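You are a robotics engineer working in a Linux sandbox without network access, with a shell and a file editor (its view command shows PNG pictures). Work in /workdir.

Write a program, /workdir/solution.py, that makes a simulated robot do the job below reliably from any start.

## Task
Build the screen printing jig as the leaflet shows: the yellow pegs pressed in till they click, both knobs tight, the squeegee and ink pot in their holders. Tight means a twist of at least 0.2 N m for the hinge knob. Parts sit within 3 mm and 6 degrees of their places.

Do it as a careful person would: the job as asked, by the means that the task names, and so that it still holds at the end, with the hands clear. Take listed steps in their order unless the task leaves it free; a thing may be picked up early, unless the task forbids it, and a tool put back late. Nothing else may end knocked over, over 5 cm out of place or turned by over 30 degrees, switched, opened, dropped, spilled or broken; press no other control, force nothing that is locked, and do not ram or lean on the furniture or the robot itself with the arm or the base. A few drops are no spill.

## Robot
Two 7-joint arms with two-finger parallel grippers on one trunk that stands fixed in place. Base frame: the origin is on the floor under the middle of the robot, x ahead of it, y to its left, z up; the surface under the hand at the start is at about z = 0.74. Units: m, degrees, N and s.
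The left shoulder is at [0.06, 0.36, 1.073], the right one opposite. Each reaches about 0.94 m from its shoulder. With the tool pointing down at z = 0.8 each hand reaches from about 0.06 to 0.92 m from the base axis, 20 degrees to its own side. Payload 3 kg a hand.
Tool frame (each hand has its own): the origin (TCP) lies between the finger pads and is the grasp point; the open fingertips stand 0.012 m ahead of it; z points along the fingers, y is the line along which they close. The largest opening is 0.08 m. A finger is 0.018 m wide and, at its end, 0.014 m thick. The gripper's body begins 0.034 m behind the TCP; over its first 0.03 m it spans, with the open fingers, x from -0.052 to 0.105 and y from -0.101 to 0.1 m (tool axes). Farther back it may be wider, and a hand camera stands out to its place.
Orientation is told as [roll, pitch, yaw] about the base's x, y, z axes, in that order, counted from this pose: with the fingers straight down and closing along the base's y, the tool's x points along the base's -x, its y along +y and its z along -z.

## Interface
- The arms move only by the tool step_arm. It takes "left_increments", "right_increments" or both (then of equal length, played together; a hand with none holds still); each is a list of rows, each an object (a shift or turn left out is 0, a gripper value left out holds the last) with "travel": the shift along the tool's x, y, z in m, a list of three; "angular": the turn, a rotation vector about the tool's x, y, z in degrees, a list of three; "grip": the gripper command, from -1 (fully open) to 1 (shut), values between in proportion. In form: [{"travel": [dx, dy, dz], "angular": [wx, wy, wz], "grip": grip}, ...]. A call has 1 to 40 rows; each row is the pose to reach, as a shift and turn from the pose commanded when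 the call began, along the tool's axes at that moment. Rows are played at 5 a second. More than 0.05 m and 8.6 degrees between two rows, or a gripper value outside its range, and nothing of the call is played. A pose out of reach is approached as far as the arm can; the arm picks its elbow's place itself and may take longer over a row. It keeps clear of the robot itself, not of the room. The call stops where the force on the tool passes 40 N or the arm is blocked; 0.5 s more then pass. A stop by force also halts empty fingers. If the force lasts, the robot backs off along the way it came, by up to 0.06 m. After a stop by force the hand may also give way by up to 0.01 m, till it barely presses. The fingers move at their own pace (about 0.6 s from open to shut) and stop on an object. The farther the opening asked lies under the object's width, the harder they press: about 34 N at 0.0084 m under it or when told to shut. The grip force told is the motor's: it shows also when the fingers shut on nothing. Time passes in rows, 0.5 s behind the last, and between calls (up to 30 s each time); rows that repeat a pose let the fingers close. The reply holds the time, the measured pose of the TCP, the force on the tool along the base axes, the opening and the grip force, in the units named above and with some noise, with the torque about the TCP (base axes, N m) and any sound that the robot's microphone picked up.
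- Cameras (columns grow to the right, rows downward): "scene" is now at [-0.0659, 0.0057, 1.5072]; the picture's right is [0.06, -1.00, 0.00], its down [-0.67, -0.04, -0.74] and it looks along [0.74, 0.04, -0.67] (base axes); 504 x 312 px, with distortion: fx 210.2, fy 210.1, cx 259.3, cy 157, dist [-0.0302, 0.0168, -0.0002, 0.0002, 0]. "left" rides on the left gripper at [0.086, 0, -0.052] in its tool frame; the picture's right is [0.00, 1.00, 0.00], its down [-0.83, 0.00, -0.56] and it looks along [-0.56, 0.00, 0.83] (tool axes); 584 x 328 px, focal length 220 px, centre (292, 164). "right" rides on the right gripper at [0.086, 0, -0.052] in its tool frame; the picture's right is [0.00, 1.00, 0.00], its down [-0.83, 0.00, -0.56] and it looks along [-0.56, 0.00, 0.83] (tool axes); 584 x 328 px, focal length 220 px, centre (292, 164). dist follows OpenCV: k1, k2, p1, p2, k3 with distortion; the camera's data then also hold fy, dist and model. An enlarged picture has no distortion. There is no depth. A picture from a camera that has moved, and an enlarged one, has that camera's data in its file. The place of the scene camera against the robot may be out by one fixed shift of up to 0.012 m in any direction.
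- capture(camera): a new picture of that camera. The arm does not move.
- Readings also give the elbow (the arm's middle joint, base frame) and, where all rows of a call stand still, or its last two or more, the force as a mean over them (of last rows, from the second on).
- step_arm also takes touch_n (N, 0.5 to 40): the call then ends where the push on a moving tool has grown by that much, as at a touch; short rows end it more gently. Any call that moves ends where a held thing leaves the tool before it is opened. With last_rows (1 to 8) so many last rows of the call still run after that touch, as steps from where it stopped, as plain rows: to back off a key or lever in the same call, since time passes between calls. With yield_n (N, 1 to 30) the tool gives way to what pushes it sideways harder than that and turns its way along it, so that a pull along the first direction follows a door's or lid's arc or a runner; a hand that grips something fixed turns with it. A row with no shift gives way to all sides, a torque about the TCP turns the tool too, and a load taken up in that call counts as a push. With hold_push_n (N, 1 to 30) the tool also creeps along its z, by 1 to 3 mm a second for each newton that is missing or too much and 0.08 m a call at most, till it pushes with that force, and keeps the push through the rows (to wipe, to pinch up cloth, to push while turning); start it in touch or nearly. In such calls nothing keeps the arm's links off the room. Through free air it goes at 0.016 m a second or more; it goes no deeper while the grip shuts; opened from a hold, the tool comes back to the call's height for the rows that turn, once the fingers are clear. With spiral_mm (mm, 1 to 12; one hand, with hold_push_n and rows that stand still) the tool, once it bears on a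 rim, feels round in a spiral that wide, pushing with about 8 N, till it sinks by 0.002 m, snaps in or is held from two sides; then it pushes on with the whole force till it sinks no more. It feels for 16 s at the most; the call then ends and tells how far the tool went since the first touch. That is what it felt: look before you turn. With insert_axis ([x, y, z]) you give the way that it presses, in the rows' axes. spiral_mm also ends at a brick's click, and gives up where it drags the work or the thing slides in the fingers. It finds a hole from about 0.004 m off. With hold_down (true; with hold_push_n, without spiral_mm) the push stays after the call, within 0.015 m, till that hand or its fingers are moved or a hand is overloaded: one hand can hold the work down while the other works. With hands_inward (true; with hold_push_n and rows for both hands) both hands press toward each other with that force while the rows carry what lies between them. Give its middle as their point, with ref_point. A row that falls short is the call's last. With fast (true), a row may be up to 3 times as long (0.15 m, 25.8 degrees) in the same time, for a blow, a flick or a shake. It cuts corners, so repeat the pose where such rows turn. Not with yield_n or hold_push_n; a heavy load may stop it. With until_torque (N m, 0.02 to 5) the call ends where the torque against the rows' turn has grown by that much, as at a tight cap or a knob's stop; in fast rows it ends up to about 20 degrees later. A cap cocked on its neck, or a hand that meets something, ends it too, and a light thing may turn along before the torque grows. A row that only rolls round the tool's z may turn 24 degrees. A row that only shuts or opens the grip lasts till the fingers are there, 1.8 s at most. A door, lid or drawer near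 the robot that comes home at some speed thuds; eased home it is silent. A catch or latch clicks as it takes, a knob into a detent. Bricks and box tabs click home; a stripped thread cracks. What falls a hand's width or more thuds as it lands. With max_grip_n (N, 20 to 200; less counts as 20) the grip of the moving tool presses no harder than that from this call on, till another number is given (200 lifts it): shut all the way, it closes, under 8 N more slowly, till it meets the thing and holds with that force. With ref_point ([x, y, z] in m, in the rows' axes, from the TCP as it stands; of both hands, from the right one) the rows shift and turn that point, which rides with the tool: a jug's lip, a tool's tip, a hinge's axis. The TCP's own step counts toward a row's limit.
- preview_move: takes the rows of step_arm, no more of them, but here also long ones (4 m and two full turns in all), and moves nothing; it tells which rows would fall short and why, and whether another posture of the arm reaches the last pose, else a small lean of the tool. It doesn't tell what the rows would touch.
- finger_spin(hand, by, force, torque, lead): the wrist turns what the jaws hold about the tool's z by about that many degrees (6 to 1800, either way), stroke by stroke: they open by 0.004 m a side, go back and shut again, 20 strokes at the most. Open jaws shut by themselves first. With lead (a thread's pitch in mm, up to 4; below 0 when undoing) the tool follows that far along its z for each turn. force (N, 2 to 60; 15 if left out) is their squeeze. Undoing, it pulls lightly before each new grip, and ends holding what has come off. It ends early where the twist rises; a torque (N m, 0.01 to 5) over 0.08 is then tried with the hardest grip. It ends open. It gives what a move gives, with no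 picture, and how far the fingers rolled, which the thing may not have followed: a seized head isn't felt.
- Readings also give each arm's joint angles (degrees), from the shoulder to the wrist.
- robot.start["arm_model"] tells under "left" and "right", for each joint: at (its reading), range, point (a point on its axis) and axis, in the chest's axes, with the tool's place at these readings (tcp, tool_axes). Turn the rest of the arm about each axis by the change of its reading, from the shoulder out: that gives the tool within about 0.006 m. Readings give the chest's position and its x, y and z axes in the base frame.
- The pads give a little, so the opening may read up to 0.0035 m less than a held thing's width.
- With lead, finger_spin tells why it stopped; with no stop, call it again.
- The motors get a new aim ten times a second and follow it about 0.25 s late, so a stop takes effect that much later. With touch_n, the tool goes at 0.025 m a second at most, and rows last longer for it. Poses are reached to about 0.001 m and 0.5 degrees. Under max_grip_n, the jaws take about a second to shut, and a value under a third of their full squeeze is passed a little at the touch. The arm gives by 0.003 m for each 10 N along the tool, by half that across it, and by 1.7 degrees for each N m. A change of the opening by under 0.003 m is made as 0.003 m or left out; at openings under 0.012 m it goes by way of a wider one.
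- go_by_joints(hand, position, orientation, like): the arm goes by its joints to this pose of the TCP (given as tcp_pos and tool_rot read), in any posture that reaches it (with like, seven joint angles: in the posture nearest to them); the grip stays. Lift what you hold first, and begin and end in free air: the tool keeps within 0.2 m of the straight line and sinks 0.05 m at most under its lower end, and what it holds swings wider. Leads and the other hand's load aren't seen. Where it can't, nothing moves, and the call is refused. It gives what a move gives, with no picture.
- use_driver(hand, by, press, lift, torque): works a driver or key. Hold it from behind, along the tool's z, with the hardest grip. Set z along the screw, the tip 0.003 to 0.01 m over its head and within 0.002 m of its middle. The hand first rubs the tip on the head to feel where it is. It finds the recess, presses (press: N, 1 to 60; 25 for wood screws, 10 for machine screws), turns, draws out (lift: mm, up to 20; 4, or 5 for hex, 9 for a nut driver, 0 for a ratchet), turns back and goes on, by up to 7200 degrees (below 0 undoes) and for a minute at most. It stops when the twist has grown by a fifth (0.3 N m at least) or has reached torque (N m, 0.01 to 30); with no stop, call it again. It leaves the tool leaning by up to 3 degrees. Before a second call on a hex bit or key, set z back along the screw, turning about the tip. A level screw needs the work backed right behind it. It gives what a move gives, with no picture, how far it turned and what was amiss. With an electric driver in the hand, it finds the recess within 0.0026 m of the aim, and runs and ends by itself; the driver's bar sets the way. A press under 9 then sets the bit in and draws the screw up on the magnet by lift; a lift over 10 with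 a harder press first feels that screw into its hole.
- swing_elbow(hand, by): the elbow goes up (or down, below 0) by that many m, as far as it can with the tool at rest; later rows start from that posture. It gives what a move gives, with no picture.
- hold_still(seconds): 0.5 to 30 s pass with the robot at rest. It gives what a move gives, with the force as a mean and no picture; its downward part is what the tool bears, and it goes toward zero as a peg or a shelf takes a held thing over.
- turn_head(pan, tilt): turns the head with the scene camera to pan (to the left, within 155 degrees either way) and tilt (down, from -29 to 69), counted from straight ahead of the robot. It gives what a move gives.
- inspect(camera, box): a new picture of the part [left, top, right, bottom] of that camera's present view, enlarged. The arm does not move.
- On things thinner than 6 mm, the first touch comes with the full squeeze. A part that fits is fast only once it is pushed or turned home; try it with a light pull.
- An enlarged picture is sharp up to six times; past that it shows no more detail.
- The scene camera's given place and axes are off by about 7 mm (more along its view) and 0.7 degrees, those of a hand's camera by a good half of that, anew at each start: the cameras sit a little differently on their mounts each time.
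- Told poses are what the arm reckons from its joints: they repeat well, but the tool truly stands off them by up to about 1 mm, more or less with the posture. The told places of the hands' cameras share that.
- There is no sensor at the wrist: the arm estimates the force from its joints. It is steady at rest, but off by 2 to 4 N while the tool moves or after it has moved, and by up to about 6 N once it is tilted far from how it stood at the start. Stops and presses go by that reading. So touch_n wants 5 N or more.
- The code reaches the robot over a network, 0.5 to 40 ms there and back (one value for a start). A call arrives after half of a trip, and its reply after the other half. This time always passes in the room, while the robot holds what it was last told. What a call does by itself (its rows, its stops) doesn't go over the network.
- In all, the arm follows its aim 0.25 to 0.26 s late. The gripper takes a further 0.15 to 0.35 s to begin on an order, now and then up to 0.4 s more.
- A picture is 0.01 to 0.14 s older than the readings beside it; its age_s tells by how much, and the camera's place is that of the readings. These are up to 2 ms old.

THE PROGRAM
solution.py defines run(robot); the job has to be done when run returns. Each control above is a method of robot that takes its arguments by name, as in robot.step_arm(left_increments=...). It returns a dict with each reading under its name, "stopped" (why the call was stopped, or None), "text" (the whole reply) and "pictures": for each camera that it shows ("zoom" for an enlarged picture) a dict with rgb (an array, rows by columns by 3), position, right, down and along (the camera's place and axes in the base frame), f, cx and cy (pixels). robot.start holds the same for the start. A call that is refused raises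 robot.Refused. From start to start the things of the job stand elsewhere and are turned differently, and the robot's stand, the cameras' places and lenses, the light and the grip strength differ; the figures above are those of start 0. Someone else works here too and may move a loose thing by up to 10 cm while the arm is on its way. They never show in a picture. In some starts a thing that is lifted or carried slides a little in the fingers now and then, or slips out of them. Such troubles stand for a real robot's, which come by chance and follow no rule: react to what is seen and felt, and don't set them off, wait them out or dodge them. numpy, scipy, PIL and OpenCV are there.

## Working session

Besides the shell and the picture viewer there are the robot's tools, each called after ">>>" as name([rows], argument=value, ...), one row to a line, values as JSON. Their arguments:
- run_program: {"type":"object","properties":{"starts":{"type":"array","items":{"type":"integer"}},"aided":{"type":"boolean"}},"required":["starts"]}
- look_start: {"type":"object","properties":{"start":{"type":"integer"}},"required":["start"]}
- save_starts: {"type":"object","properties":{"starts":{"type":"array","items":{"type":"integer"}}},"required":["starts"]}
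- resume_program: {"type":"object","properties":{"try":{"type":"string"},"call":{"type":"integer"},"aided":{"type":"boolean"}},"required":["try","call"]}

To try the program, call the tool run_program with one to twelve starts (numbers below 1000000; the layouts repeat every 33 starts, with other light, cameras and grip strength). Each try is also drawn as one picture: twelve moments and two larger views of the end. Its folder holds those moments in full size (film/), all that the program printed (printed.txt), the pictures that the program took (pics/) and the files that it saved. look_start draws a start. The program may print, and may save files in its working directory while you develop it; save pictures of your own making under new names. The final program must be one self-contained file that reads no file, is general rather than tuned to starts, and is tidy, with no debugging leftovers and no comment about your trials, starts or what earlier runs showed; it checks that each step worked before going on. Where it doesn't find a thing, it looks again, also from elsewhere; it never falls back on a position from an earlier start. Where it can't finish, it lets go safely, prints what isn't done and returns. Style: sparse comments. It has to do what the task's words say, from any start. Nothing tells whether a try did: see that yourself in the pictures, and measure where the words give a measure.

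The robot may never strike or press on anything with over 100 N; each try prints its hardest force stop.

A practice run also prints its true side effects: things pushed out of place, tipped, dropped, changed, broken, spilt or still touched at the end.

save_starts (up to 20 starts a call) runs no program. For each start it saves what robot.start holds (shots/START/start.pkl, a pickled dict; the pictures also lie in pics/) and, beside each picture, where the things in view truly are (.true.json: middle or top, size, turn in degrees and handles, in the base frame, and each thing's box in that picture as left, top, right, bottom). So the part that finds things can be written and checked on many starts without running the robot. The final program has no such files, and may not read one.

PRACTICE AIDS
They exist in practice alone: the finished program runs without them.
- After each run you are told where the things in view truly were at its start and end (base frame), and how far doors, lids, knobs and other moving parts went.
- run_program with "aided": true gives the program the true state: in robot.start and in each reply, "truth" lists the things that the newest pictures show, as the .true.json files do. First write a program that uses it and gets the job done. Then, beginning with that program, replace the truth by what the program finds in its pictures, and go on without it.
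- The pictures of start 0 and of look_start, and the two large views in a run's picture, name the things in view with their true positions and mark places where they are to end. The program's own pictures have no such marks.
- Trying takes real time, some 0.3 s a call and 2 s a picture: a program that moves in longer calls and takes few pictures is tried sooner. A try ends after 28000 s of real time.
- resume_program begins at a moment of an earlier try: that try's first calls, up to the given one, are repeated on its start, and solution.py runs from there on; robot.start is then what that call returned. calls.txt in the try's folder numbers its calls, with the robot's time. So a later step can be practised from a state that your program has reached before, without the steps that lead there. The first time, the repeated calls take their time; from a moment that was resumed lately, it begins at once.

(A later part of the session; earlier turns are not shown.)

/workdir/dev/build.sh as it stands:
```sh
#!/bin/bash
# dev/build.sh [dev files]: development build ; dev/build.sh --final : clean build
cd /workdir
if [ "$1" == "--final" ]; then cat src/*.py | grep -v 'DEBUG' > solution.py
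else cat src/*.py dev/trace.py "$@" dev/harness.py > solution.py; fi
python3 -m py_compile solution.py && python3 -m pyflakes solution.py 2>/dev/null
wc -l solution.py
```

```bash
cd /workdir; cat src/30_arm.py src/40_plan.py
```

```text
# ---------------------------------------------------------------- arms

DOWN = np.diag([-1.0, 1.0, -1.0])
LENS = np.array([0.086, 0, -0.052])
GAZE = unit([-0.43, 0, 0.9])  # middle of the part of a hand camera's view that the fingers leave free
ARM_LENGTH = 0.712
SAG, DRIFT = 0.3 * MM, 0.11 * MM  # how far a newton from below takes the tool up, and away from the shoulder


def tool_axes(yaw, lean=(0, 0)):
    """Fingers down, leant by a level rotation vector, then turned by yaw (degrees)."""
    return turn(Z, yaw) @ from_rotvec([*lean, 0]) @ DOWN


def tool_yaw(R):
    return np.degrees(np.arctan2(-R[..., 1, 0] - R[..., 0, 1], R[..., 1, 1] - R[..., 0, 0]))


class Link:
    """The robot and its latest readings."""

    def __init__(self, robot):
        self.robot, self.state = robot, dict(robot.start)

    def call(self, name, **arguments):
        try:
            reply = getattr(self.robot, name)(**arguments)
        except self.robot.Refused as refusal:
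            raise Setback(f"{name} was refused: {refusal}")
        self.state.update(reply)
        return reply


class Load:
    """A part in the fingers: its kind, its pose in the tool's frame and the opening that it reads."""

    def __init__(self, kind, pose, width):
        self.kind, self.pose, self.width = kind, pose, width
        self.origin = None  # where the tool picked it up


class Arm:
    def __init__(self, link, side):
        self.link, self.side = link, side
        self.sign = 1 if side == "left" else -1
        self.shoulder = np.array(link.state["chest position"]) + [0.06, 0.36 * self.sign, 0]
        self.rest = np.array([0.46, 0.52 * self.sign, 1.02])
        self.aim, self.load = self.pose, None
        self.hindered = self.fell_short = False
        picture = link.robot.start["pictures"][side]
        self.mount = self.pose.inv() @ camera_pose(picture)
        self.focal, self.centre = picture["f"], np.array([picture["cx"], picture["cy"]])
        self.frame = np.array(picture["rgb"].shape[1::-1])
        self.lens_error, self.balance = Pose(), np.ones(3)

    def read(self, name):
        return np.array(self.link.state[f"{self.side}_{name}"], float)

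    @property
    def pose(self):
        R = Rotation.from_euler("xyz", self.read("tool_rot"), degrees=True).as_matrix()
        return Pose(self.read("tcp_pos"), R @ DOWN)

    @property
    def width(self):
        return float(self.read("grip_width"))

    @property
    def held(self):
        return Thing(self.load.kind, self.pose @ self.load.pose)

    @property
    def holding(self):
        return bool(self.load) and self.width > self.load.width - 4 * MM

    @property
    def winding(self):
        """How far the elbow has wandered from straight up."""
        joints = self.read("joint angles")
        return max(abs(joints[2]), abs(wrap(joints[0] + self.bearing(self.aim.p))))

    def stretch(self, pose):
        """Distance from the shoulder to the wrist."""
        z = pose.R[..., 2]
        d = pose.p - 0.207 * z - self.shoulder
        along = (d * z).sum(-1)
        across = np.sqrt(np.maximum((d * d).sum(-1) - along ** 2, 0))
        return np.hypot(along, across - 0.088)

    def bearing(self, p):
        return heading(p - self.shoulder)

    def twist(self, pose):
        """How far the last joint is from the middle of its range."""
        return wrap(tool_yaw(pose.R) - self.bearing(pose.p) + 45 * self.sign)

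    def effort(self, poses, steepest=47):
        """How awkward tool poses are: 0 for an easy one, infinite for one that can't be had."""
        tilt, stretch, twist = angle(poses.R[..., 2], -Z), self.stretch(poses), np.abs(self.twist(poses))
        cost = (tilt / 32) ** 2 + 1.5 * ramp(stretch, 0.68, ARM_LENGTH) ** 2 + 0.7 * ramp(twist, 110, 155) + twist / 2000
        return np.where((tilt < steepest) & (stretch < ARM_LENGTH - 0.003) & (twist < 155), cost, np.inf)

    def within_reach(self, pose, length=ARM_LENGTH):
        inward = unit((self.shoulder - pose.p) * [1, 1, 0])
        for _ in range(4):
            pose = pose.moved(inward * max(self.stretch(pose) - length, 0))
        return pose

    def upright_at(self, point):
        """A tool pose with the wrist in the middle of its range, leant outward only as far as the reach demands."""
        tool = Pose(point, tool_axes(self.bearing(point) - 45 * self.sign))
        poses = [tool.turned(turn(np.cross(point - self.shoulder, Z), lean), point) for lean in np.arange(0, 6, 0.5)]
        return next((pose for pose in poses if self.stretch(pose) < ARM_LENGTH - 0.008), poses[-1])

    def path(self, poses, step, swing=7.5):
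        """Poses in small steps through the given ones, turning the way the wrist allows."""
        def coordinates(pose):
            yaw = tool_yaw(pose.R)
            lean = rotvec(turn(Z, -yaw) @ pose.R @ DOWN)[:2]
            return np.r_[pose.p, self.twist(pose) + self.bearing(pose.p) - 45 * self.sign, lean]

        out = []
        for a, b in zip(poses, poses[1:]):
            length = max(self.stretch(a), self.stretch(b), ARM_LENGTH)
            start = coordinates(a)
            d = coordinates(b) - start
            n = int(np.ceil(max(norm(d[:3]) / step, norm(d[3:]) / swing, 1e-3)))
            for c in start + np.outer(np.arange(1, n + 1) / n, d):
                out.append(self.within_reach(Pose(c[:3], tool_axes(c[3], c[4:])), length))
        return out

    def rows(self, poses):
        rows, last = [], np.zeros(3)
        for pose in poses:
            change = self.aim.inv() @ pose
            v = rotvec(change.R)
            last = min((v, v - 360 * unit(v)), key=lambda w: norm(w - last))
            rows.append({"travel": change.p.tolist(), "angular": last.tolist()})
        return rows

    def step(self, rows, **options):
        """Plays rows, and keeps the reckoned aim near what the arm reads."""
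        start = self.pose.p
        reply = self.link.call("step_arm", **{self.side + "_increments": rows}, **options)
        self.fell_short = "out of reach" in reply["text"]
        self.hindered = bool(reply["stopped"]) or self.fell_short
        pose = self.pose
        if self.hindered or "hold_push_n" in options:
            self.aim = pose
        else:
            trust = ramp(norm(pose.p - start), 0, 0.04)
            self.aim = Pose(self.aim.p + trust * (pose.p - self.aim.p),
                            from_rotvec(0.6 * trust * rotvec(pose.R @ self.aim.R.T)) @ self.aim.R)
        return reply

    def check_load(self):
        if self.load and not self.holding:
            raise Setback(f"the {self.load.kind.name} slipped out")

    def follow(self, poses, opening=None, **options):
        """Plays the poses as rows. Returns whether the tool got through unhindered."""
        while poses:
            turns = [norm(rotvec(self.aim.R.T @ pose.R)) for pose in poses[:40]]
            count = next((i for i, t in enumerate(turns) if t > 165), len(turns))
            part, poses = poses[:count], poses[count:]
            rows = self.rows(part)
            if opening is not None:
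                rows[0]["grip"] = 1 - 2 * opening / WIDE_OPEN
            self.aim = part[-1]
            reply = self.step(rows, **options)
            if self.load and "left the tool" in reply["text"]:
                self.set_jaws(0)
            self.check_load()
            if self.hindered:
                return False
        return True

    def move(self, *targets, step=0.04, **options):
        poses = self.path([self.aim, *targets], step)
        return self.follow(poses + poses[-1:], **options)

    def feel(self, target, step=2 * MM, touch=7):
        """Goes slowly towards a pose till something is in the way. Returns whether nothing was."""
        return self.move(target, step=step, touch_n=touch)

    def rise(self, height, step=0.012):
        return self.move(self.within_reach(self.aim.raised(height)), step=step)

    def press(self, force, floor=0.0, pace=2 * MM):
        """Pushes straight down till a snap, a force or a height. Returns whether something snapped in."""
        start, inward = self.pose, unit((self.shoulder - self.aim.p) * (1, 1, 0))
        told, aside, snapped = start.p, np.zeros(3), False
        for count in range(30):
            load, at = self.read("ft_force"), self.pose.p
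            if snapped or load[2] > force or at[2] < floor or count and self.hindered:
                break
            aside += 0.5 * SAG * beyond(load * (1, 1, 0), 3) - 0.4 * beyond((at - start.p) * (1, 1, 0), 0.7 * MM)
            down = min(np.clip(SAG * (force + 2 - load[2]), MM, pace), at[2] - floor + MM)
            goal = np.r_[start.p[:2], told[2] - down] + aside + inward * DRIFT * (max(load[2], 0) + 2)
            snapped = "snap" in self.step([{"travel": ((goal - told) @ start.R).tolist()}])["text"]
            told = self.pose.p if self.hindered else goal
        self.step([{"travel": ((self.pose.p - told) @ start.R).tolist()}])
        self.aim = self.pose
        self.check_load()
        return snapped

    def grope(self):
        """Feels round for a hole that the load has just missed. Returns whether it snapped in."""
        reply = self.step([{}] * 12, hold_push_n=8, spiral_mm=3.5, insert_axis=(-self.aim.R[2]).tolist())
        self.check_load()
        return "snap" in reply["text"]

    def unwind(self):
        """Goes by the joints to an easy posture at its place of rest."""
        self.link.call("go_by_joints", hand=self.side, position=self.rest.tolist(), orientation=[0, 0, 0],
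                       like=[-self.bearing(self.rest), -15, 0, 143, 0, 52, -self.bearing(self.rest)])
        self.aim = self.pose
        self.check_load()

    def set_jaws(self, opening):
        self.step([{"grip": 1 - 2 * min(opening, WIDE_OPEN) / WIDE_OPEN}])

    def can_reach(self, *targets):
        poses = self.path([self.aim, *targets], 0.2, 25)
        rows = self.rows(poses)
        return "fall short" not in self.link.call("preview_move", **{self.side + "_increments": rows})["text"]

    def vantage(self, point, distance, side_on, slant):
        """A tool pose that shows the point from a side, at a slant from the vertical (degrees)."""
        R = tool_axes(self.bearing(point) - self.sign * side_on, (0, angle(GAZE, Z) - slant))
        return self.within_reach(Pose(point - R @ (LENS + distance * GAZE), R), ARM_LENGTH - 0.01)

    def look(self, points, tiles=1, margin=0.0):
        """An enlarged view that frames the points, pieced together from tiles by tiles pictures."""
        seen = (self.pose @ self.mount @ self.lens_error).inv() @ points
        pixels = self.centre + self.focal * seen[:, :2] / np.maximum(seen[:, 2:], 0.01)
        border = self.focal * margin / np.maximum(seen[:, 2:], 0.03)
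        low, high = np.clip([(pixels - border).min(0), (pixels + border).max(0)], 0, self.frame)
        size = self.frame * np.clip(((high - low) / self.frame).max(), tiles / 5, 1)
        corner = np.clip((low + high - size) / 2, 0, self.frame - size)
        corners = [[corner + size * (i, j) / tiles for i in range(tiles)] for j in range(tiles)]
        return View([[self.link.call("inspect", camera=self.side, box=[*c, *(c + size / tiles)])["pictures"]["zoom"]
                      for c in row] for row in corners], self)


# ---------------------------------------------------------------- planning

class Relief:
    """The height of everything on the table, a cell to the millimetre."""

    CORNER, CELLS = np.array([0.3, -0.85]), np.array([950, 1700])

    def __init__(self, things, table, mishaps):
        self.mishaps = mishaps  # tool poses at which a pinch has failed
        hulls = [thing.pose @ hull for thing in things for hull in thing.kind.shape.hulls()]
        self.maps = {0: np.full(self.CELLS, table, np.float32)}
        for hull in sorted(hulls, key=lambda points: points[:, 2].max()):
            outline = cv2.convexHull(np.int32(np.round((hull[:, :2] - self.CORNER) / MM)[:, ::-1]))
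            cv2.fillConvexPoly(self.maps[0], outline, hull[:, 2].max())

    def height(self, points, margin=0):
        """The height of the highest thing within a margin (mm) of each point."""
        if margin not in self.maps:
            self.maps[margin] = cv2.dilate(self.maps[0], cv2.getStructuringElement(cv2.MORPH_ELLIPSE, (2 * margin + 1,) * 2))
        i, j = (np.clip(np.int32((points[..., k] - self.CORNER[k]) / MM + 0.5), 0, self.CELLS[k] - 1) for k in (0, 1))
        return self.maps[margin][i, j]

    def clearance(self, poses, points, margin):
        """For each pose, how far the points that ride with it stay above everything."""
        chunks = (poses[i:i + 200] @ points for i in range(0, len(poses), 200))
        return np.concatenate([np.zeros(0), *((at[..., 2] - self.height(at, margin)).min(1) for at in chunks)])

    def headroom(self, tools, width, gap, least=-np.inf):
        """How much lower than each pose the hand could stand, with the fingers a gap off a width."""
        room, tight = np.full(len(tools), np.inf), finger_points(width, gap)
        for points, margin, spare in ((tight[:60], 2, 0), (BODY_POINTS, 6, 2.5 * MM), (tight, 2, 0)):
            fit = room > least
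            room[fit] = np.minimum(room[fit], self.clearance(tools[fit], points, margin) - spare)
        return room

    def crowding(self, tools, width, gaps, drop=0.0):
        """The cost of the hand's standing at each pose, or up to a drop above it; infinite if it can't."""
        room = self.headroom(tools, width, gaps[0], -drop)
        cost = np.where(room > -drop, 0.4 * ramp(room, 3 * MM, 0) ** 2 + 0.3 * np.maximum(-room, 0) / MM + 0.5 * len(gaps), np.inf)
        tools, fit = tools.moved(np.outer(np.maximum(-room, 0), Z)), np.flatnonzero(room > -drop)
        for gap in gaps:
            fit = fit[self.clearance(tools[fit], finger_points(width, min(gap + 2 * MM, (WIDE_OPEN - width) / 2)), 3) > -0.1 * MM]
            cost[fit] -= 0.5
        for failed in self.mishaps:
            cost += 1.5 * ramp(norm(tools.p - failed.p), 0.012, 0.002) * (np.abs(tools.R[:, :, 1] @ failed.R[:, 1]) > 0.95)
        return cost

    def opening(self, tool, width):
        """The widest useful opening for a pinch."""
        free = (gap for gap in (8 * MM, 6 * MM, 4.5 * MM)
                if self.clearance(stack([tool]), finger_points(width, gap), 3)[0] > -0.7 * MM)
        return min(width + 2 * next(free, 3 * MM), WIDE_OPEN)


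class Lazy:
    """Costs that begin as lower bounds and are worked out exactly when they matter."""

    def __init__(self, bounds):
        self.cost = np.array(bounds, float)
        self.known = np.isinf(self.cost)

    def work_out(self, index):
        index = index[~self.known[index]]
        if len(index):
            self.cost[index], self.known[index] = self.exact(index), True


def ranked(*terms, limit=np.inf):
    """Indices and their summed costs, the cheapest first."""
    spent = np.zeros(len(terms[0].cost))
    while True:
        total = spent + sum(term.cost for term in terms)
        order = np.argsort(total)[:100]
        order = order[total[order] < limit]
        if not len(order):
            return
        if all(term.known[order[0]] for term in terms):
            spent[order[0]] = np.inf
            yield order[0], total[order[0]]
            continue
        for term in terms:
            term.work_out(order)
            order = order[np.isfinite(term.cost[order])]


def cheapest(*terms, limit=np.inf):
    return next(ranked(*terms, limit=limit), (None, np.inf))


class Grasps(Lazy):
    """The tool poses, in a kind's frame, that pinch it; they cost the more, the worse they hold."""

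    def __init__(self, kind):
        found = [entry for pinch in kind.pinches for entry in self.of_pinch(kind, *pinch)]
        p, R, self.widths, cost = (np.concatenate(column) for column in zip(*found))
        self.kind, self.poses = kind, Pose(p, R)
        super().__init__(cost)

    @staticmethod
    def of_pinch(kind, axis, middle, width, extra):
        width, shape, plane = width * MM, kind.shape, 1 - axis
        low, high = (corner * plane + middle * MM * axis for corner in (kind.corners.min(0), kind.corners.max(0)))
        patch = lattice(low + 0.3 * MM * plane, high - 0.3 * MM * plane, max(kind.radius / 30, MM))
        for face in (axis, -axis):
            patch = patch[shape.holds(patch + (width / 2 - 0.4 * MM) * face, 0) & ~shape.holds(patch + (width / 2 + MM) * face, 0)]
        centre, half = (patch.max(0) + patch.min(0)) / 2, (np.ptp(patch, axis=0) / 2 + 7 * MM) * plane
        pitch = np.maximum(half / 9, 1.7 * MM)
        pads = centre + grid(*[d * np.arange(-(h // d), h // d + 1) for h, d in zip(half, pitch)])
        weight = np.array([-60, 0, 7]) * MM if kind is SCREEN else kind.core.mean(0)
        for roll in np.arange(0, 360, 7.5):
            z = turn(axis, roll) @ np.roll(axis, 1)
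            x = np.cross(axis, z)
            dx, dz = ((patch @ v)[None] - (pads @ v)[:, None] for v in (x, z))
            covered = (np.abs(dx) < PAD_HALF) & (np.abs(dz) < PAD_HALF)
            share = covered / np.maximum(covered.sum(1, keepdims=True), 1)
            mx, mz = (share * dx).sum(1), (share * dz).sum(1)
            spread = np.sqrt((share * ((dx - mx[:, None]) ** 2 + (dz - mz[:, None]) ** 2)).sum(1))
            lever = pads + np.outer(mx, x) + np.outer(mz, z) - weight
            cost = (extra + 1.2 * ramp(spread / MM, 5, 1.5) ** 2 + 1.5 * ramp(np.abs(mz) / MM, 2, 8) ** 2
                    + 1.5 * ramp(np.abs(mx) / MM, 0, 9) ** 2 + (norm(lever * plane) / 0.03) ** 2 + (lever @ axis / 0.12) ** 2)
            good = (spread > 1.5 * MM) & (np.maximum(np.abs(mx), np.abs(mz)) < 7 * MM) & (cost < 5)
            for flip in (1, -1):
                yield (pads[good] - PAD_MIDDLE * z, np.tile(np.c_[flip * x, flip * axis, z], (good.sum(), 1, 1)),
                       np.full(good.sum(), width), cost[good])

    def each_width(self, index, cost_of):
        cost = np.zeros(len(index))
        for width in np.unique(self.widths[index]):
            cost[self.widths[index] == width] = cost_of(self.widths[index] == width, width)
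        return cost

    def exact(self, index):
        def cost_of(chosen, width):
            tools, shape = self.poses[index[chosen]], self.kind.shape
            touch = shape.holds(tools @ finger_points(width + 5 * MM, 0), 1.6 * MM).any(1)
            return np.where(touch | shape.holds(tools @ BODY_POINTS, 5 * MM).any(1), np.inf, 0)

        return self.cost[index] + self.each_width(index, cost_of)


grasps_of = lru_cache(maxsize=2)(Grasps)


class Access(Lazy):
    """What each grasp costs an arm at the best of several like poses of a part."""

    def __init__(self, arm, grasps, places, relief, gaps, drop=0.0):
        self.grasps, self.places, self.relief, self.gaps, self.drop = grasps, places, relief, gaps, drop
        self.efforts = np.full((len(grasps.cost), len(places)), np.inf, np.float32)
        for k in range(len(places)):
            steep = np.flatnonzero(grasps.poses.R[:, :, 2] @ places.R[k, 2] < -0.65)
            tools = places[k] @ grasps.poses[steep]
            skew = np.abs(tools.R[:, 2, 1])
            self.efforts[steep, k] = np.where(skew < 0.5, arm.effort(tools) + 4 * skew ** 2, np.inf)
        super().__init__(self.efforts.min(1))

    def exact(self, index):
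        rows, columns = np.nonzero(np.isfinite(self.efforts[index]))
        tools = self.places[columns] @ self.grasps.poses[index[rows]]
        self.efforts[index[rows], columns] += self.grasps.each_width(
            index[rows], lambda chosen, width: self.relief.crowding(tools[chosen], width, self.gaps, self.drop))
        return self.efforts[index].min(1)

    def place(self, index):
        return self.places[self.efforts[index].argmin()]


def hands_clash(others, width, own_width):
    """Which hands, at poses given in one hand's frame, come too near to that hand."""
    clash = np.zeros(len(others), bool)
    own, points = fingers(own_width, 3 * MM).shape, finger_points(width, 4 * MM)
    for shape, margin, cloud in ((own, 2.5, points[:60]), (own, 2.5, points), (BODY.shape, 4, points),
                                 (own, 6, BODY_POINTS), (BODY.shape, 8, BODY_POINTS)):
        clash[~clash] = shape.holds(others[~clash] @ cloud, margin * MM).any(1)
    return clash


class Beside(Lazy):
    """What each grasp costs while another hand, at a pose in the part's frame, has the part."""

    def __init__(self, grasps, tool, own_width):
        self.grasps, self.back, self.own_width = grasps, tool.inv(), own_width
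        between = angle(grasps.poses.R[:, :, 2], tool.R[:, 2])
        super().__init__(np.where(between > 85, 2 * ramp(between, 100, 180), np.inf))

    def exact(self, index):
        others = self.back @ self.grasps.poses[index]
        return self.cost[index] + self.grasps.each_width(
            index, lambda chosen, width: np.where(hands_clash(others[chosen], width, self.own_width), np.inf, 0))


GAPS_TO_TAKE, GAPS_TO_LEAVE = (3 * MM, 5 * MM), (2.5 * MM,)
HANDOVER_COST, DETOUR_COST = 1.5, 3.0


class Plan:
    """How an arm takes a part, and whether it then seats it, hands it over or sets it down elsewhere."""

    def __init__(self, cost=np.inf, route=None, arm=None, access=None, index=None):
        self.cost, self.route, self.arm = cost, route, arm
        if np.isfinite(cost):
            self.place, self.grasp, self.width = access.place(index), access.grasps.poses[index], access.grasps.widths[index]


def like_poses(thing):
    """The poses that a thing can't be told from; a round one's begin with its y level."""
    pose = thing.pose
    if thing.kind.period == 0 and abs(pose.R[2, 2]) < 0.9:
        pose = pose @ flat(0, 0, 0, heading(pose.R[2]))
        return pose @ spins([0, 180])
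    return pose @ thing.kind.likenesses


def plan_for(thing, arms, relief, placings=None, detour=True):
    """The cheapest way to get a thing to where the placings (an Access for each arm) lead, or else out of the way."""
    grasps, plans = grasps_of(thing.kind), [Plan()]
    takings = {arm: Access(arm, grasps, like_poses(thing), relief, GAPS_TO_TAKE) for arm in arms}

    def bar():
        return min(plan.cost for plan in plans)

    def offer(route, extra, arm, *terms):
        index, cost = cheapest(grasps, takings[arm], *terms, limit=bar() - extra)
        plans.append(Plan(cost + extra, route, arm, takings[arm], index))

    last = 0
    if placings:
        for arm in arms:
            offer("seat", 0, arm, placings[arm])
        for arm, taker in zip(arms, arms[::-1]):
            first = cheapest(grasps, takings[arm])[1] + HANDOVER_COST
            for index, cost in islice(ranked(grasps, placings[taker], limit=bar() - first), 40):
                offer("hand over", cost + HANDOVER_COST, arm, Beside(grasps, grasps.poses[index], grasps.widths[index]))
        last = min(9, *(cheapest(grasps, placing)[1] for placing in placings.values())) + 3 * (thing.pose.R[2, 2] < 0.5)
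    for arm in arms if detour else ():
        offer("set down", DETOUR_COST + last, arm)
    return min(plans, key=lambda plan: plan.cost)


def prospect(thing, arms, relief, placings):
    """How good a place is for a part: best if it can be taken straight on from there, worst if not at all."""
    plan = plan_for(thing, arms, relief, placings, False)
    if plan.route:
        return plan.cost
    around = thing.middle + np.vstack([circle(thing.kind.radius + gap, 24) for gap in (0.005, 0.015, 0.025)])
    hemmed = (relief.height(around) > thing.corners[:, 2].min() + 3 * MM).mean()
    return min(8 + plan_for(thing, arms, relief).cost, 30) + 10 * hemmed
```

```bash
cd /workdir; dev/build.sh; timeout 550 python3 dev/mock.py 3 2>&1 | tail -5
```

```text
2498 solution.py
3 1098s/325/cpu71/173MB  pull76 peg:RH4w7 peg:RH4w7 peg:RD8w24 peg:LH4w7 bump:R plat:R shim:LD7w66 shim:R shim:LH4w66 bloc:L bloc:R scre:L keep:L keep:R knob:R knob:R ink :L sque:RH6w72(push) ['r load hits leaflet@pick<work_on']
```

>>> run_program(starts=[34,35,36,37,40,43,44])

```text
start 34: the program ran to its end; ended at 1862 s after 714 calls; force stops 0; side effects: none; picture: runs/020_start34/film.png
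truly, at the start (base frame, m): printing jig base middle [0.732, -0.05, 0.771], turned -90.0 degrees; screen bumper middle [0.733, -0.422, 0.761], turned 57.0 degrees; tag platen middle [0.86, -0.403, 0.755], turned 10.0 degrees; hinge shim middle [0.727, 0.371, 0.752], turned 122.0 degrees; hinge block middle [0.65, 0.334, 0.759], turned -151.0 degrees; keeper plate middle [0.64, 0.215, 0.756], turned -131.0 degrees; hinge shim middle [0.627, -0.401, 0.76], turned -90.0 degrees; hinge block middle [0.638, -0.316, 0.759], turned -171.0 degrees; keeper plate middle [0.653, -0.479, 0.751], turned 98.0 degrees; tag screen middle [0.82, 0.237, 0.756], turned -89.0 degrees; tag squeegee middle [0.806, -0.203, 0.759], turned -151.0 degrees; sealed ink pot middle [0.648, 0.124, 0.77], turned -89.0 degrees; register peg middle [0.722, -0.235, 0.763], turned -90.0 degrees; register peg middle [0.66, -0.256, 0.755], turned 91.0 degrees; register peg middle [0.759, -0.382, 0.755], turned -23.0 degrees; hinge knob middle [0.734, 0.108, 0.757], turned -175.0 degrees
truly, at the end (base frame, m): printing jig base middle [0.728, -0.05, 0.771], turned -89.0 degrees; screen bumper middle [0.62, -0.052, 0.759], turned -30.0 degrees; tag platen middle [0.705, -0.05, 0.762], turned 91.0 degrees; hinge shim middle [0.802, 0.036, 0.759], turned 91.0 degrees; hinge block middle [0.801, 0.036, 0.774], turned -89.0 degrees; keeper plate middle [0.802, 0.036, 0.788], turned 91.0 degrees; hinge shim middle [0.805, -0.134, 0.759], turned -89.0 degrees; hinge block middle [0.805, -0.134, 0.774], turned 91.0 degrees; keeper plate middle [0.805, -0.134, 0.788], turned 91.0 degrees; tag screen middle [0.711, -0.05, 0.78], turned -89.0 degrees; tag squeegee middle [0.833, -0.048, 0.784], turned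 91.0 degrees; sealed ink pot middle [0.65, -0.141, 0.777], turned -122.0 degrees; register peg middle [0.745, -0.013, 0.759], turned -80.0 degrees; register peg middle [0.665, -0.015, 0.758], turned 152.0 degrees; hinge knob middle [0.824, 0.037, 0.8], turned 163.0 degrees; hinge knob middle [0.827, -0.133, 0.8], turned 25.0 degrees
Setback: the peg is not where it was.
Setback: the block is not home in its seat.
Setback: the knob is not tight.
The jig is built.

start 35: the program ran to its end; ended at 1461 s after 647 calls; force stops 0; side effects: none; picture: runs/020_start35/film.png
truly, at the start (base frame, m): printing jig base middle [0.732, 0.0, 0.771], turned -90.0 degrees; screen bumper middle [0.732, -0.371, 0.761], turned 93.0 degrees; tag platen middle [0.795, -0.434, 0.755], turned 100.0 degrees; hinge shim middle [0.662, 0.422, 0.759], turned -86.0 degrees; hinge block middle [0.661, 0.163, 0.759], turned -174.0 degrees; keeper plate middle [0.637, 0.297, 0.751], turned 0.0 degrees; hinge shim middle [0.627, -0.351, 0.76], turned -90.0 degrees; hinge block middle [0.624, -0.425, 0.759], turned -158.0 degrees; keeper plate middle [0.627, -0.245, 0.759], turned -90.0 degrees; tag screen middle [0.801, 0.295, 0.756], turned -90.0 degrees; tag squeegee middle [0.797, -0.173, 0.775], turned -170.0 degrees; sealed ink pot middle [0.742, 0.43, 0.77], turned 72.0 degrees; register peg middle [0.722, -0.185, 0.763], turned -90.0 degrees; register peg middle [0.667, -0.315, 0.755], turned -54.0 degrees; register peg middle [0.722, -0.285, 0.763], turned -90.0 degrees; hinge knob middle [0.703, 0.159, 0.757], turned 4.0 degrees
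truly, at the end (base frame, m): printing jig base middle [0.724, -0.004, 0.771], turned -93.0 degrees; screen bumper middle [0.617, 0.002, 0.759], turned 178.0 degrees; hinge shim middle [0.805, 0.076, 0.759], turned -93.0 degrees; hinge block middle [0.805, 0.076, 0.774], turned -94.0 degrees; keeper plate middle [0.805, 0.077, 0.788], turned 87.0 degrees; hinge shim middle [0.794, -0.093, 0.759], turned -93.0 degrees; hinge block middle [0.794, -0.094, 0.774], turned -93.0 degrees; keeper plate middle [0.794, -0.093, 0.788], turned -93.0 degrees; tag screen middle [0.709, -0.004, 0.78], turned -94.0 degrees; tag squeegee middle [0.829, -0.01, 0.784], turned 86.0 degrees; sealed ink pot middle [0.638, -0.09, 0.777], turned -82.0 degrees; register peg middle [0.743, 0.031, 0.759], turned -93.0 degrees; hinge knob middle [0.826, 0.075, 0.8], turned -27.0 degrees; hinge knob middle [0.816, -0.095, 0.8], turned -51.0 degrees; small yellow t-shirt middle [0.697, 0.608, 0.775], its own corners (two of the hem, then the upper outer ends) [[0.619, 0.601, 0.745], [0.691, 0.611, 0.745], [0.748, 0.507, 0.745], [0.643, 0.683, 0.745]], the middle of its top edge [0.782, 0.583, 0.749], 21% lying open; shirt tote middle [0.802, 0.595, 0.77], turned -90.0 degrees
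Setback: the keeper is not home in its seat.
Setback: the keeper has gone from its place.
The jig is built.

start 36: the program ran to its end; ended at 1539 s after 668 calls; force stops 0; side effects: none; picture: runs/020_start36/film.png
truly, at the start (base frame, m): printing jig base middle [0.732, -0.1, 0.771], turned -90.0 degrees; screen bumper middle [0.753, -0.421, 0.761], turned -37.0 degrees; tag platen middle [0.816, -0.527, 0.755], turned -122.0 degrees; hinge shim middle [0.629, 0.329, 0.754], turned -116.0 degrees; hinge block middle [0.632, 0.249, 0.759], turned -91.0 degrees; keeper plate middle [0.631, 0.196, 0.759], turned -91.0 degrees; hinge shim middle [0.627, -0.451, 0.76], turned -90.0 degrees; hinge block middle [0.638, -0.387, 0.759], turned -72.0 degrees; keeper plate middle [0.682, -0.27, 0.751], turned -22.0 degrees; tag screen middle [0.805, 0.185, 0.756], turned -91.0 degrees; tag squeegee middle [0.869, -0.39, 0.757], turned -65.0 degrees; sealed ink pot middle [0.645, 0.07, 0.77], turned -173.0 degrees; register peg middle [0.76, -0.266, 0.755], turned 24.0 degrees; register peg middle [0.689, -0.481, 0.755], turned -115.0 degrees; register peg middle [0.695, -0.407, 0.755], turned -169.0 degrees; hinge knob middle [0.631, 0.137, 0.757], turned -91.0 degrees
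truly, at the end (base frame, m): printing jig base middle [0.727, -0.103, 0.771], turned -91.0 degrees; screen bumper middle [0.619, -0.101, 0.759], turned -33.0 degrees; hinge shim middle [0.803, -0.019, 0.759], turned 89.0 degrees; hinge block middle [0.804, -0.019, 0.774], turned -91.0 degrees; keeper plate middle [0.803, -0.019, 0.788], turned -91.0 degrees; hinge shim middle [0.801, -0.19, 0.759], turned -91.0 degrees; hinge block middle [0.801, -0.189, 0.774], turned -91.0 degrees; keeper plate middle [0.801, -0.189, 0.788], turned 89.0 degrees; tag screen middle [0.711, -0.103, 0.78], turned -91.0 degrees; tag squeegee middle [0.832, -0.103, 0.784], turned -91.0 degrees; sealed ink pot middle [0.646, -0.193, 0.777], turned 170.0 degrees; register peg middle [0.745, -0.067, 0.759], turned -74.0 degrees; hinge knob middle [0.825, -0.02, 0.8], turned -113.0 degrees; hinge knob middle [0.823, -0.189, 0.8], turned -111.0 degrees; small yellow t-shirt middle [0.697, 0.508, 0.775], its own corners (two of the hem, then the upper outer ends) [[0.619, 0.501, 0.745], [0.691, 0.511, 0.745], [0.748, 0.407, 0.745], [0.643, 0.583, 0.745]], the middle of its top edge [0.782, 0.483, 0.749], 21% lying open; jig fittings board middle [0.742, -0.395, 0.755], turned -90.0 degrees
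Setback: the peg is not where it was.
Setback: the peg has gone from its place.
The jig is built.

start 37: the program ran to its end; ended at 1576 s after 700 calls; force stops 0; side effects: none; picture: runs/020_start37/film.png
truly, at the start (base frame, m): printing jig base middle [0.782, -0.15, 0.771], turned -90.0 degrees; screen bumper middle [0.793, -0.435, 0.761], turned 71.0 degrees; tag platen middle [0.895, -0.58, 0.755], turned 124.0 degrees; hinge shim middle [0.821, 0.274, 0.752], turned 99.0 degrees; hinge block middle [0.728, 0.236, 0.759], turned 178.0 degrees; keeper plate middle [0.695, 0.175, 0.751], turned -91.0 degrees; hinge shim middle [0.689, -0.593, 0.751], turned 14.0 degrees; hinge block middle [0.677, -0.448, 0.759], turned -90.0 degrees; keeper plate middle [0.677, -0.395, 0.759], turned -90.0 degrees; tag screen middle [0.865, 0.14, 0.756], turned -88.0 degrees; tag squeegee middle [0.885, -0.47, 0.757], turned 56.0 degrees; sealed ink pot middle [0.695, 0.026, 0.77], turned -88.0 degrees; register peg middle [0.772, -0.335, 0.763], turned -90.0 degrees; register peg middle [0.735, -0.388, 0.755], turned 54.0 degrees; register peg middle [0.813, -0.4, 0.755], turned 178.0 degrees; hinge knob middle [0.73, 0.092, 0.757], turned -21.0 degrees
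truly, at the end (base frame, m): printing jig base middle [0.777, -0.148, 0.771], turned -89.0 degrees; screen bumper middle [0.669, -0.149, 0.759], turned 41.0 degrees; tag platen middle [0.755, -0.148, 0.762], turned 91.0 degrees; hinge shim middle [0.85, -0.061, 0.759], turned -88.0 degrees; hinge block middle [0.851, -0.061, 0.774], turned 91.0 degrees; keeper plate middle [0.851, -0.062, 0.788], turned 91.0 degrees; hinge shim middle [0.854, -0.231, 0.759], turned -89.0 degrees; hinge block middle [0.854, -0.231, 0.774], turned -89.0 degrees; keeper plate middle [0.853, -0.231, 0.788], turned -89.0 degrees; tag screen middle [0.761, -0.148, 0.78], turned -89.0 degrees; tag squeegee middle [0.881, -0.146, 0.784], turned 91.0 degrees; sealed ink pot middle [0.698, -0.24, 0.777], turned -102.0 degrees; register peg middle [0.793, -0.111, 0.759], turned -94.0 degrees; register peg middle [0.689, -0.149, 0.759], turned -143.0 degrees; register peg middle [0.713, -0.112, 0.759], turned -42.0 degrees; hinge knob middle [0.872, -0.061, 0.8], turned -29.0 degrees
Setback: the keeper slipped out.
Setback: the keeper is not where it was.
The jig is built.

start 40: the program ran to its end; ended at 1438 s after 640 calls; force stops 0; side effects: none; picture: runs/020_start40/film.png
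truly, at the start (base frame, m): printing jig base middle [0.782, -0.15, 0.771], turned -90.0 degrees; screen bumper middle [0.804, -0.413, 0.761], turned -30.0 degrees; tag platen middle [0.852, -0.592, 0.755], turned 93.0 degrees; hinge shim middle [0.684, 0.262, 0.76], turned -90.0 degrees; hinge block middle [0.684, 0.209, 0.759], turned -90.0 degrees; keeper plate middle [0.684, 0.156, 0.759], turned -90.0 degrees; hinge shim middle [0.674, -0.506, 0.76], turned -88.0 degrees; hinge block middle [0.672, -0.453, 0.759], turned -88.0 degrees; keeper plate middle [0.738, -0.584, 0.751], turned 25.0 degrees; tag screen middle [0.853, 0.126, 0.756], turned -90.0 degrees; tag squeegee middle [0.918, -0.441, 0.775], turned 111.0 degrees; sealed ink pot middle [0.681, 0.012, 0.77], turned 127.0 degrees; register peg middle [0.723, -0.338, 0.755], turned -42.0 degrees; register peg middle [0.773, -0.527, 0.755], turned 15.0 degrees; register peg middle [0.812, -0.523, 0.755], turned -27.0 degrees; hinge knob middle [0.705, 0.109, 0.757], turned -133.0 degrees
truly, at the end (base frame, m): printing jig base middle [0.777, -0.149, 0.771], turned -89.0 degrees; screen bumper middle [0.669, -0.151, 0.759], turned -50.0 degrees; hinge shim middle [0.851, -0.063, 0.759], turned 91.0 degrees; hinge block middle [0.85, -0.062, 0.774], turned -89.0 degrees; keeper plate middle [0.85, -0.062, 0.788], turned -89.0 degrees; hinge shim middle [0.853, -0.233, 0.759], turned -89.0 degrees; hinge block middle [0.853, -0.232, 0.774], turned -89.0 degrees; keeper plate middle [0.853, -0.232, 0.788], turned -89.0 degrees; tag screen middle [0.76, -0.148, 0.78], turned -89.0 degrees; tag squeegee middle [0.881, -0.146, 0.784], turned 91.0 degrees; sealed ink pot middle [0.698, -0.241,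 0.777], turned 138.0 degrees; hinge knob middle [0.872, -0.062, 0.8], turned -146.0 degrees; hinge knob middle [0.876, -0.232, 0.8], turned -126.0 degrees; small yellow t-shirt middle [0.747, 0.458, 0.775], its own corners (two of the hem, then the upper outer ends) [[0.669, 0.451, 0.745], [0.741, 0.461, 0.745], [0.797, 0.357, 0.745], [0.693, 0.533, 0.745]], the middle of its top edge [0.832, 0.433, 0.749], 21% lying open; jig fittings board middle [0.787, -0.447, 0.755], turned -88.0 degrees
Setback: the keeper is not where it was.
The jig is built.

start 43: the program ran to its end; ended at 1418 s after 621 calls; force stops 0; side effects: none; picture: runs/020_start43/film.png
truly, at the start (base frame, m): printing jig base middle [0.732, -0.05, 0.771], turned -90.0 degrees; screen bumper middle [0.743, -0.394, 0.761], turned 96.0 degrees; tag platen middle [0.878, -0.477, 0.755], turned -98.0 degrees; hinge shim middle [0.635, 0.346, 0.76], turned -86.0 degrees; hinge block middle [0.639, 0.293, 0.759], turned -86.0 degrees; keeper plate middle [0.642, 0.24, 0.759], turned -86.0 degrees; hinge shim middle [0.627, -0.401, 0.76], turned -90.0 degrees; hinge block middle [0.627, -0.348, 0.759], turned -90.0 degrees; keeper plate middle [0.626, -0.479, 0.751], turned 101.0 degrees; tag screen middle [0.816, 0.243, 0.756], turned -86.0 degrees; tag squeegee middle [0.869, -0.316, 0.775], turned -15.0 degrees; sealed ink pot middle [0.682, 0.109, 0.77], turned 179.0 degrees; register peg middle [0.752, -0.216, 0.755], turned 46.0 degrees; register peg middle [0.688, -0.251, 0.755], turned 128.0 degrees; register peg middle [0.743, -0.317, 0.755], turned 96.0 degrees; hinge knob middle [0.646, 0.181, 0.757], turned -86.0 degrees
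truly, at the end (base frame, m): printing jig base middle [0.725, -0.048, 0.771], turned -89.0 degrees; screen bumper middle [0.617, -0.049, 0.759], turned 57.0 degrees; hinge shim middle [0.799, 0.037, 0.759], turned -89.0 degrees; hinge block middle [0.799, 0.037, 0.774], turned -89.0 degrees; keeper plate middle [0.799, 0.038, 0.788], turned -90.0 degrees; hinge shim middle [0.801, -0.132, 0.759], turned -89.0 degrees; hinge block middle [0.802, -0.132, 0.774], turned -89.0 degrees; keeper plate middle [0.801, -0.132, 0.788], turned 90.0 degrees; tag screen middle [0.709, -0.049, 0.78], turned -89.0 degrees; tag squeegee middle [0.829, -0.046, 0.784], turned 91.0 degrees; sealed ink pot middle [0.646, -0.14, 0.777], turned 165.0 degrees; register peg middle [0.742, -0.012, 0.759], turned -135.0 degrees; register peg middle [0.662, -0.013, 0.758], turned -176.0 degrees; hinge knob middle [0.821, 0.038, 0.8], turned -109.0 degrees; hinge knob middle [0.823, -0.132, 0.8], turned 22.0 degrees; small yellow t-shirt middle [0.697, 0.558, 0.775], its own corners (two of the hem, then the upper outer ends) [[0.619, 0.551, 0.745], [0.691, 0.561, 0.745], [0.748, 0.457, 0.745], [0.643, 0.633, 0.745]], the middle of its top edge [0.782, 0.533, 0.749], 21% lying open
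The jig is built.

start 44: the program ran to its end; ended at 1435 s after 605 calls; force stops 0; side effects: none; picture: runs/020_start44/film.png
truly, at the start (base frame, m): printing jig base middle [0.732, -0.05, 0.771], turned -90.0 degrees; screen bumper middle [0.764, -0.307, 0.761], turned -55.0 degrees; tag platen middle [0.803, -0.372, 0.755], turned -90.0 degrees; hinge shim middle [0.627, 0.36, 0.76], turned -90.0 degrees; hinge block middle [0.627, 0.307, 0.759], turned -90.0 degrees; keeper plate middle [0.621, 0.228, 0.756], turned -144.0 degrees; hinge shim middle [0.627, -0.401, 0.76], turned -90.0 degrees; hinge block middle [0.627, -0.348, 0.759], turned -90.0 degrees; keeper plate middle [0.75, -0.212, 0.751], turned -139.0 degrees; tag screen middle [0.797, 0.24, 0.756], turned 93.0 degrees; tag squeegee middle [0.876, -0.531, 0.75], turned 32.0 degrees; sealed ink pot middle [0.627, 0.135, 0.77], turned -90.0 degrees; register peg middle [0.619, -0.439, 0.755], turned -96.0 degrees; register peg middle [0.68, -0.39, 0.755], turned -140.0 degrees; register peg middle [0.722, -0.335, 0.763], turned -90.0 degrees; hinge knob middle [0.69, 0.373, 0.757], turned 96.0 degrees
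truly, at the end (base frame, m): printing jig base middle [0.724, -0.048, 0.771], turned -88.0 degrees; screen bumper middle [0.616, -0.051, 0.759], turned -78.0 degrees; tag platen middle [0.702, -0.048, 0.762], turned -88.0 degrees; hinge shim middle [0.797, 0.039, 0.759], turned -88.0 degrees; hinge block middle [0.797, 0.039, 0.774], turned -88.0 degrees; keeper plate middle [0.796, 0.039, 0.788], turned -88.0 degrees; hinge shim middle [0.802, -0.13, 0.759], turned -88.0 degrees; hinge block middle [0.802, -0.131, 0.774], turned -88.0 degrees; keeper plate middle [0.802, -0.13, 0.788], turned -88.0 degrees; tag screen middle [0.708, -0.048, 0.78], turned -88.0 degrees; tag squeegee middle [0.829, -0.045, 0.784], turned 92.0 degrees; sealed ink pot middle [0.647, -0.14, 0.777], turned -116.0 degrees; hinge knob middle [0.819, 0.04, 0.8], turned 43.0 degrees; hinge knob middle [0.824, -0.13, 0.8], turned -97.0 degrees; small yellow t-shirt middle [0.697, 0.558, 0.775], its own corners (two of the hem, then the upper outer ends) [[0.619, 0.551, 0.745], [0.691, 0.561, 0.745], [0.748, 0.457, 0.745], [0.643, 0.633, 0.745]], the middle of its top edge [0.782, 0.533, 0.749], 21% lying open; jig fittings board middle [0.742, -0.345, 0.755], turned -90.0 degrees
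The jig is built.
```

```bash
cd /workdir; for s in 34 35 36 37; do echo == $s; grep -an -B9 -A12 ' ! ' runs/020_start$s/ev.txt | cut -d: -f2- | grep -av SNAP | sed -E 's/^[0-9]+-//' | cut -c1-170; done | head -190; for d in runs/020_start*; do echo $d $(grep -a 'fingers rolled' $d/log.txt | sed -E 's/.*fingers rolled: ([0-9.]+).*strokes: ([0-9]+)(.*)/\1(\2)\3/; s/ \| stopped: the twist at the wrist rose to the torque asked for/ T;/' | cut -c1-200); done
```

```text
== 34
99 t192  = follow_base base[668.5 -51.4 773.4] y0.4 t0.0 s0.77 
99 t192 = line_up [685.4 -15.0 769.2] yaw68 tilt1 
108 t202  = press 24.160 0.766 True 
108 t202 = insert True off[0.4 0.3 0.4] 
112 t205  = follow_base base[668.6 -51.3 773.4] y0.4 t0.0 s0.77 
112 t205 = sits True peg[685.2 -14.6 758.8] y67.9 t0.3 s0.94 
118 t218 = examine peg[660.1 -255.7 755.6] y179.9 t89.9 s0.84 
118 t218 > pick  peg[660.1 -255.7 755.6] y179.9 t89.9 s0.84 R hand over c3.9 w7 tilt0 at[-7 0 -3] z[1.0 0.0 0.0]
120 t221 ! pick the peg is not where it was peg[660.1 -255.7 755.6] y179.9 t89.9 s0.00
120 t221 > recover  
124 t228  = follow_base base[669.3 -51.0 773.4] y0.4 t0.0 s0.90 
134 t247 = examine peg[615.4 -230.5 755.6] y137.8 t90.1 s0.76 
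134 t247 > pick  peg[615.4 -230.5 755.6] y137.8 t90.1 s0.76 R hand over c3.7 w7 tilt0 at[-7 0 -3] z[1.0 0.0 0.0]
139 t256  = grip w5.7 peg[615.2 -230.6 755.6] y137.9 t90.4 s0.65 
141 t258 > hand_over  R seat[-63 36 -9]
142 t258  = look_in_hand hidden in [-2.8 -0.0 6.9][0.0 -90.0 0.0] 
143 t258  = meeting [680.0 0.0 830.4] yaw70 tilt45 
145 t262  = look_in_hand hidden in [-2.8 -0.0 6.9][0.0 -90.0 0.0] 
148 t267  = look_in_hand peg[685.0 14.4 836.6] y70.0 t45.1 s0.32 in [-2.8 -0.0 6.9][0.0 -90.0 0.0] 
150 t273  = grip w12.9 peg[615.2 -230.6 755.6] y137.9 t90.4 s0.65 
--
566 t985 = line_up [764.7 35.0 813.7] yaw-67 tilt7 
568 t990 = insert True off[-0.4 -0.3 0.2] 
572 t993  = follow_base base[668.7 -51.8 773.4] y0.5 t0.0 s0.87 
572 t993 = sits True knob[764.9 34.0 806.4] y-67.4 t0.8 s0.89 
572 t993 > tighten  seat[97 85 42]
575 t996  = follow_base base[668.8 -51.9 773.4] y0.6 t0.0 s0.81 
584 t1266   = follow_base base[668.4 -52.3 773.4] y0.7 t0.0 s0.77 
584 t1266  = sits True knob[764.3 33.6 800.4] y0.6 t0.8 s0.78 
584 t1266 ! tighten the knob is not tight knob[764.3 33.6 800.4] y0.6 t0.8 s0.78
584 t1266 > recover  
590 t1281  = follow_base base[668.6 -51.7 773.4] y0.7 t0.0 s0.76 
590 t1281 > tighten  seat[97 85 42]
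594 t1290  = follow_base base[668.4 -52.0 773.4] y0.6 t0.0 s0.81 
601 t1426   = follow_base base[668.6 -51.8 773.4] y0.7 t0.0 s0.81 
601 t1426  = sits True knob[764.4 34.5 800.5] y0.5 t0.6 s0.85 
606 t1437 = examine knob[742.3 -486.1 758.1] y-2.3 t0.1 s0.83 
606 t1437 > pick  knob[742.3 -486.1 758.1] y-2.3 t0.1 s0.83 R seat c0.0 w28 tilt0 at[-0 0 16] z[0.0 0.0 -1.0]
611 t1447  = grip w26.7 knob[741.9 -487.5 758.1] y-137.6 t0.3 s0.80 
616 t1454  = look_in_hand knob[767.3 -135.8 831.2] y-134.3 t0.6 s0.59 in [0.2 0.2 16.2][179.8 -0.0 0.9] 
== 35
== 36
110 t216 = line_up [676.6 -64.4 769.7] yaw-90 tilt2 
113 t227  = grope False 
118 t230  = press 31 0.767 True 
118 t230 = insert True off[-0.2 -1.6 0.7] 
122 t234  = follow_base base[659.6 -100.7 773.5] y0.0 t0.0 s0.80 
122 t234 = sits True peg[676.6 -64.2 759.7] y-89.9 t0.2 s0.98 
128 t248 = examine peg[689.0 -480.1 755.7] y-26.1 t90.0 s0.82 
128 t248 > pick  peg[689.0 -480.1 755.7] y-26.1 t90.0 s0.82 R hand over c3.7 w7 tilt0 at[-7 0 -3] z[1.0 0.0 0.0]
130 t251 ! pick the peg is not where it was peg[689.0 -480.1 755.7] y-26.1 t90.0 s0.00
130 t251 > recover  
134 t258  = follow_base base[659.7 -101.0 773.5] y0.1 t0.0 s0.89 
144 t276 = examine  
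144 t276 > recover  
146 t280  = follow_base base[660.0 -100.9 773.5] y0.1 t0.0 s0.90 
146 t280 > search  peg [689 -480 756]
160 t294 = examine peg[643.3 -535.9 755.7] y5.9 t90.0 s0.84 
160 t294 > pick  peg[643.3 -535.9 755.7] y5.9 t90.0 s0.84 R hand over c3.7 w7 tilt0 at[7 0 -3] z[-1.0 0.0 -0.0]
165 t304  = grip w5.8 peg[643.4 -535.5 755.7] y6.0 t90.3 s0.85 
167 t306 > hand_over  R seat[-63 36 -9]
== 37
431 t753  = follow_base base[686.3 -151.9 772.6] y0.3 t0.0 s0.00 
431 t753 = line_up [578.1 -152.0 787.0] yaw-90 tilt0 
433 t760 = insert True off[0.1 -0.3 -0.2] 
437 t763  = follow_base base[686.3 -151.9 772.6] y0.3 t0.0 s0.00 
437 t763 = sits True screen[670.3 -152.1 778.8] y0.5 t0.3 s0.87 
443 t771 = examine keeper[696.1 175.3 750.7] y-0.7 t0.3 s0.90 
443 t771 > pick  keeper[696.1 175.3 750.7] y-0.7 t0.3 s0.90 L seat c2.2 w22 tilt15 at[-5 0 15] z[0.3 0.0 -1.0]
449 t780  = grip w21.2 keeper[695.6 175.1 750.7] y179.4 t0.1 s0.97 
454 t790 ! line_up the keeper slipped out keeper[695.6 175.1 750.7] y179.4 t0.1 s0.97
454 t790 > recover  
460 t803  = follow_base base[686.7 -152.1 772.6] y0.2 t0.0 s0.83 
460 t803 > search  keeper [757 -46 827]
476 t824 = examine keeper[677.5 -395.5 758.7] y-0.2 t0.3 s0.89 
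476 t824 > pick  keeper[677.5 -395.5 758.7] y-0.2 t0.3 s0.89 R seat c1.0 w22 tilt0 at[-0 0 13] z[0.0 0.0 -1.0]
481 t832  = grip w21.2 keeper[677.5 -395.2 758.6] y-0.1 t0.5 s0.90 
486 t838  = look_in_hand keeper[762.5 -236.9 823.1] y0.2 t0.1 s0.97 in [0.1 0.0 13.6][0.0 -179.7 -0.0] 
486 t838  = follow_base base[686.0 -151.7 772.6] y0.2 t0.0 s0.63 
486 t838 = line_up [761.4 -236.5 798.2] yaw0 tilt0 
488 t846 = insert True off[0.0 0.2 -0.4] 
492 t848  = follow_base base[686.1 -151.8 772.6] y0.3 t0.0 s0.74 
492 t848 = sits True keeper[761.4 -236.3 787.5] y0.0 t0.2 s0.97 
499 t862 = examine keeper[741.2 10.7 750.8] y128.6 t0.2 s0.90 
499 t862 > pick  keeper[741.2 10.7 750.8] y128.6 t0.2 s0.90 R seat c1.4 w22 tilt0 at[-4 0 15] z[0.0 0.0 -1.0]
502 t872 ! pick the keeper is not where it was keeper[740.2 10.1 750.6] y-51.4 t0.6 s0.48
502 t872 > recover  
506 t878  = follow_base base[686.7 -151.8 772.6] y0.2 t0.0 s0.81 
519 t899 = examine keeper[741.2 10.7 750.7] y128.6 t0.1 s0.90 
519 t899 > pick  keeper[741.2 10.7 750.7] y128.6 t0.1 s0.90 R seat c1.4 w22 tilt0 at[-4 0 15] z[0.0 0.0 -1.0]
525 t916  = grip w21.2 keeper[740.1 10.3 750.5] y-51.4 t0.7 s0.50 
530 t922  = look_in_hand keeper[761.2 -66.7 822.8] y-0.3 t0.5 s0.99 in [4.0 0.1 15.7][-179.9 -0.9 0.8] 
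530 t922  = follow_base base[686.1 -151.9 772.6] y0.2 t0.0 s0.80 
530 t922 = line_up [756.9 -66.5 800.3] yaw-179 tilt1 
532 t929 = insert True off[-0.1 -0.1 -1.0] 
536 t932  = follow_base base[686.2 -151.8 772.6] y0.2 t0.0 s0.85 
536 t932 = sits True keeper[761.0 -66.9 787.4] y-0.0 t1.3 s0.94 
runs/020_start34 1060.0(7) 900.0(6) 900.0(6) 721.0(6) 880.0(6) 519.0(7) T; 1060.0(7) 900.0(6) 466.0(8) 477.0(5) T;
runs/020_start35 1060.0(7) 900.0(6) 801.0(7) | stopped: it turns too hard, or the strokes slip, at about 0.32 N m 1060.0(7) 890.0(6) 577.0(6) T;
runs/020_start36 1060.0(7) 890.0(6) 209.0(5) T; 1060.0(7) 900.0(6) 320.0(4) T;
runs/020_start37 1050.0(7) 900.0(6) 415.0(5) T; 1060.0(7) 900.0(6) 221.0(4) T;
runs/020_start40 1060.0(7) 890.0(6) 209.0(5) T; 1060.0(7) 900.0(6) 209.0(5) T;
runs/020_start43 1060.0(7) 900.0(6) 208.0(5) T; 1060.0(7) 900.0(6) 209.0(5) T;
runs/020_start44 1060.0(7) 900.0(6) 800.0(8) T; 1060.0(7) 900.0(6) 460.0(5) T;
```

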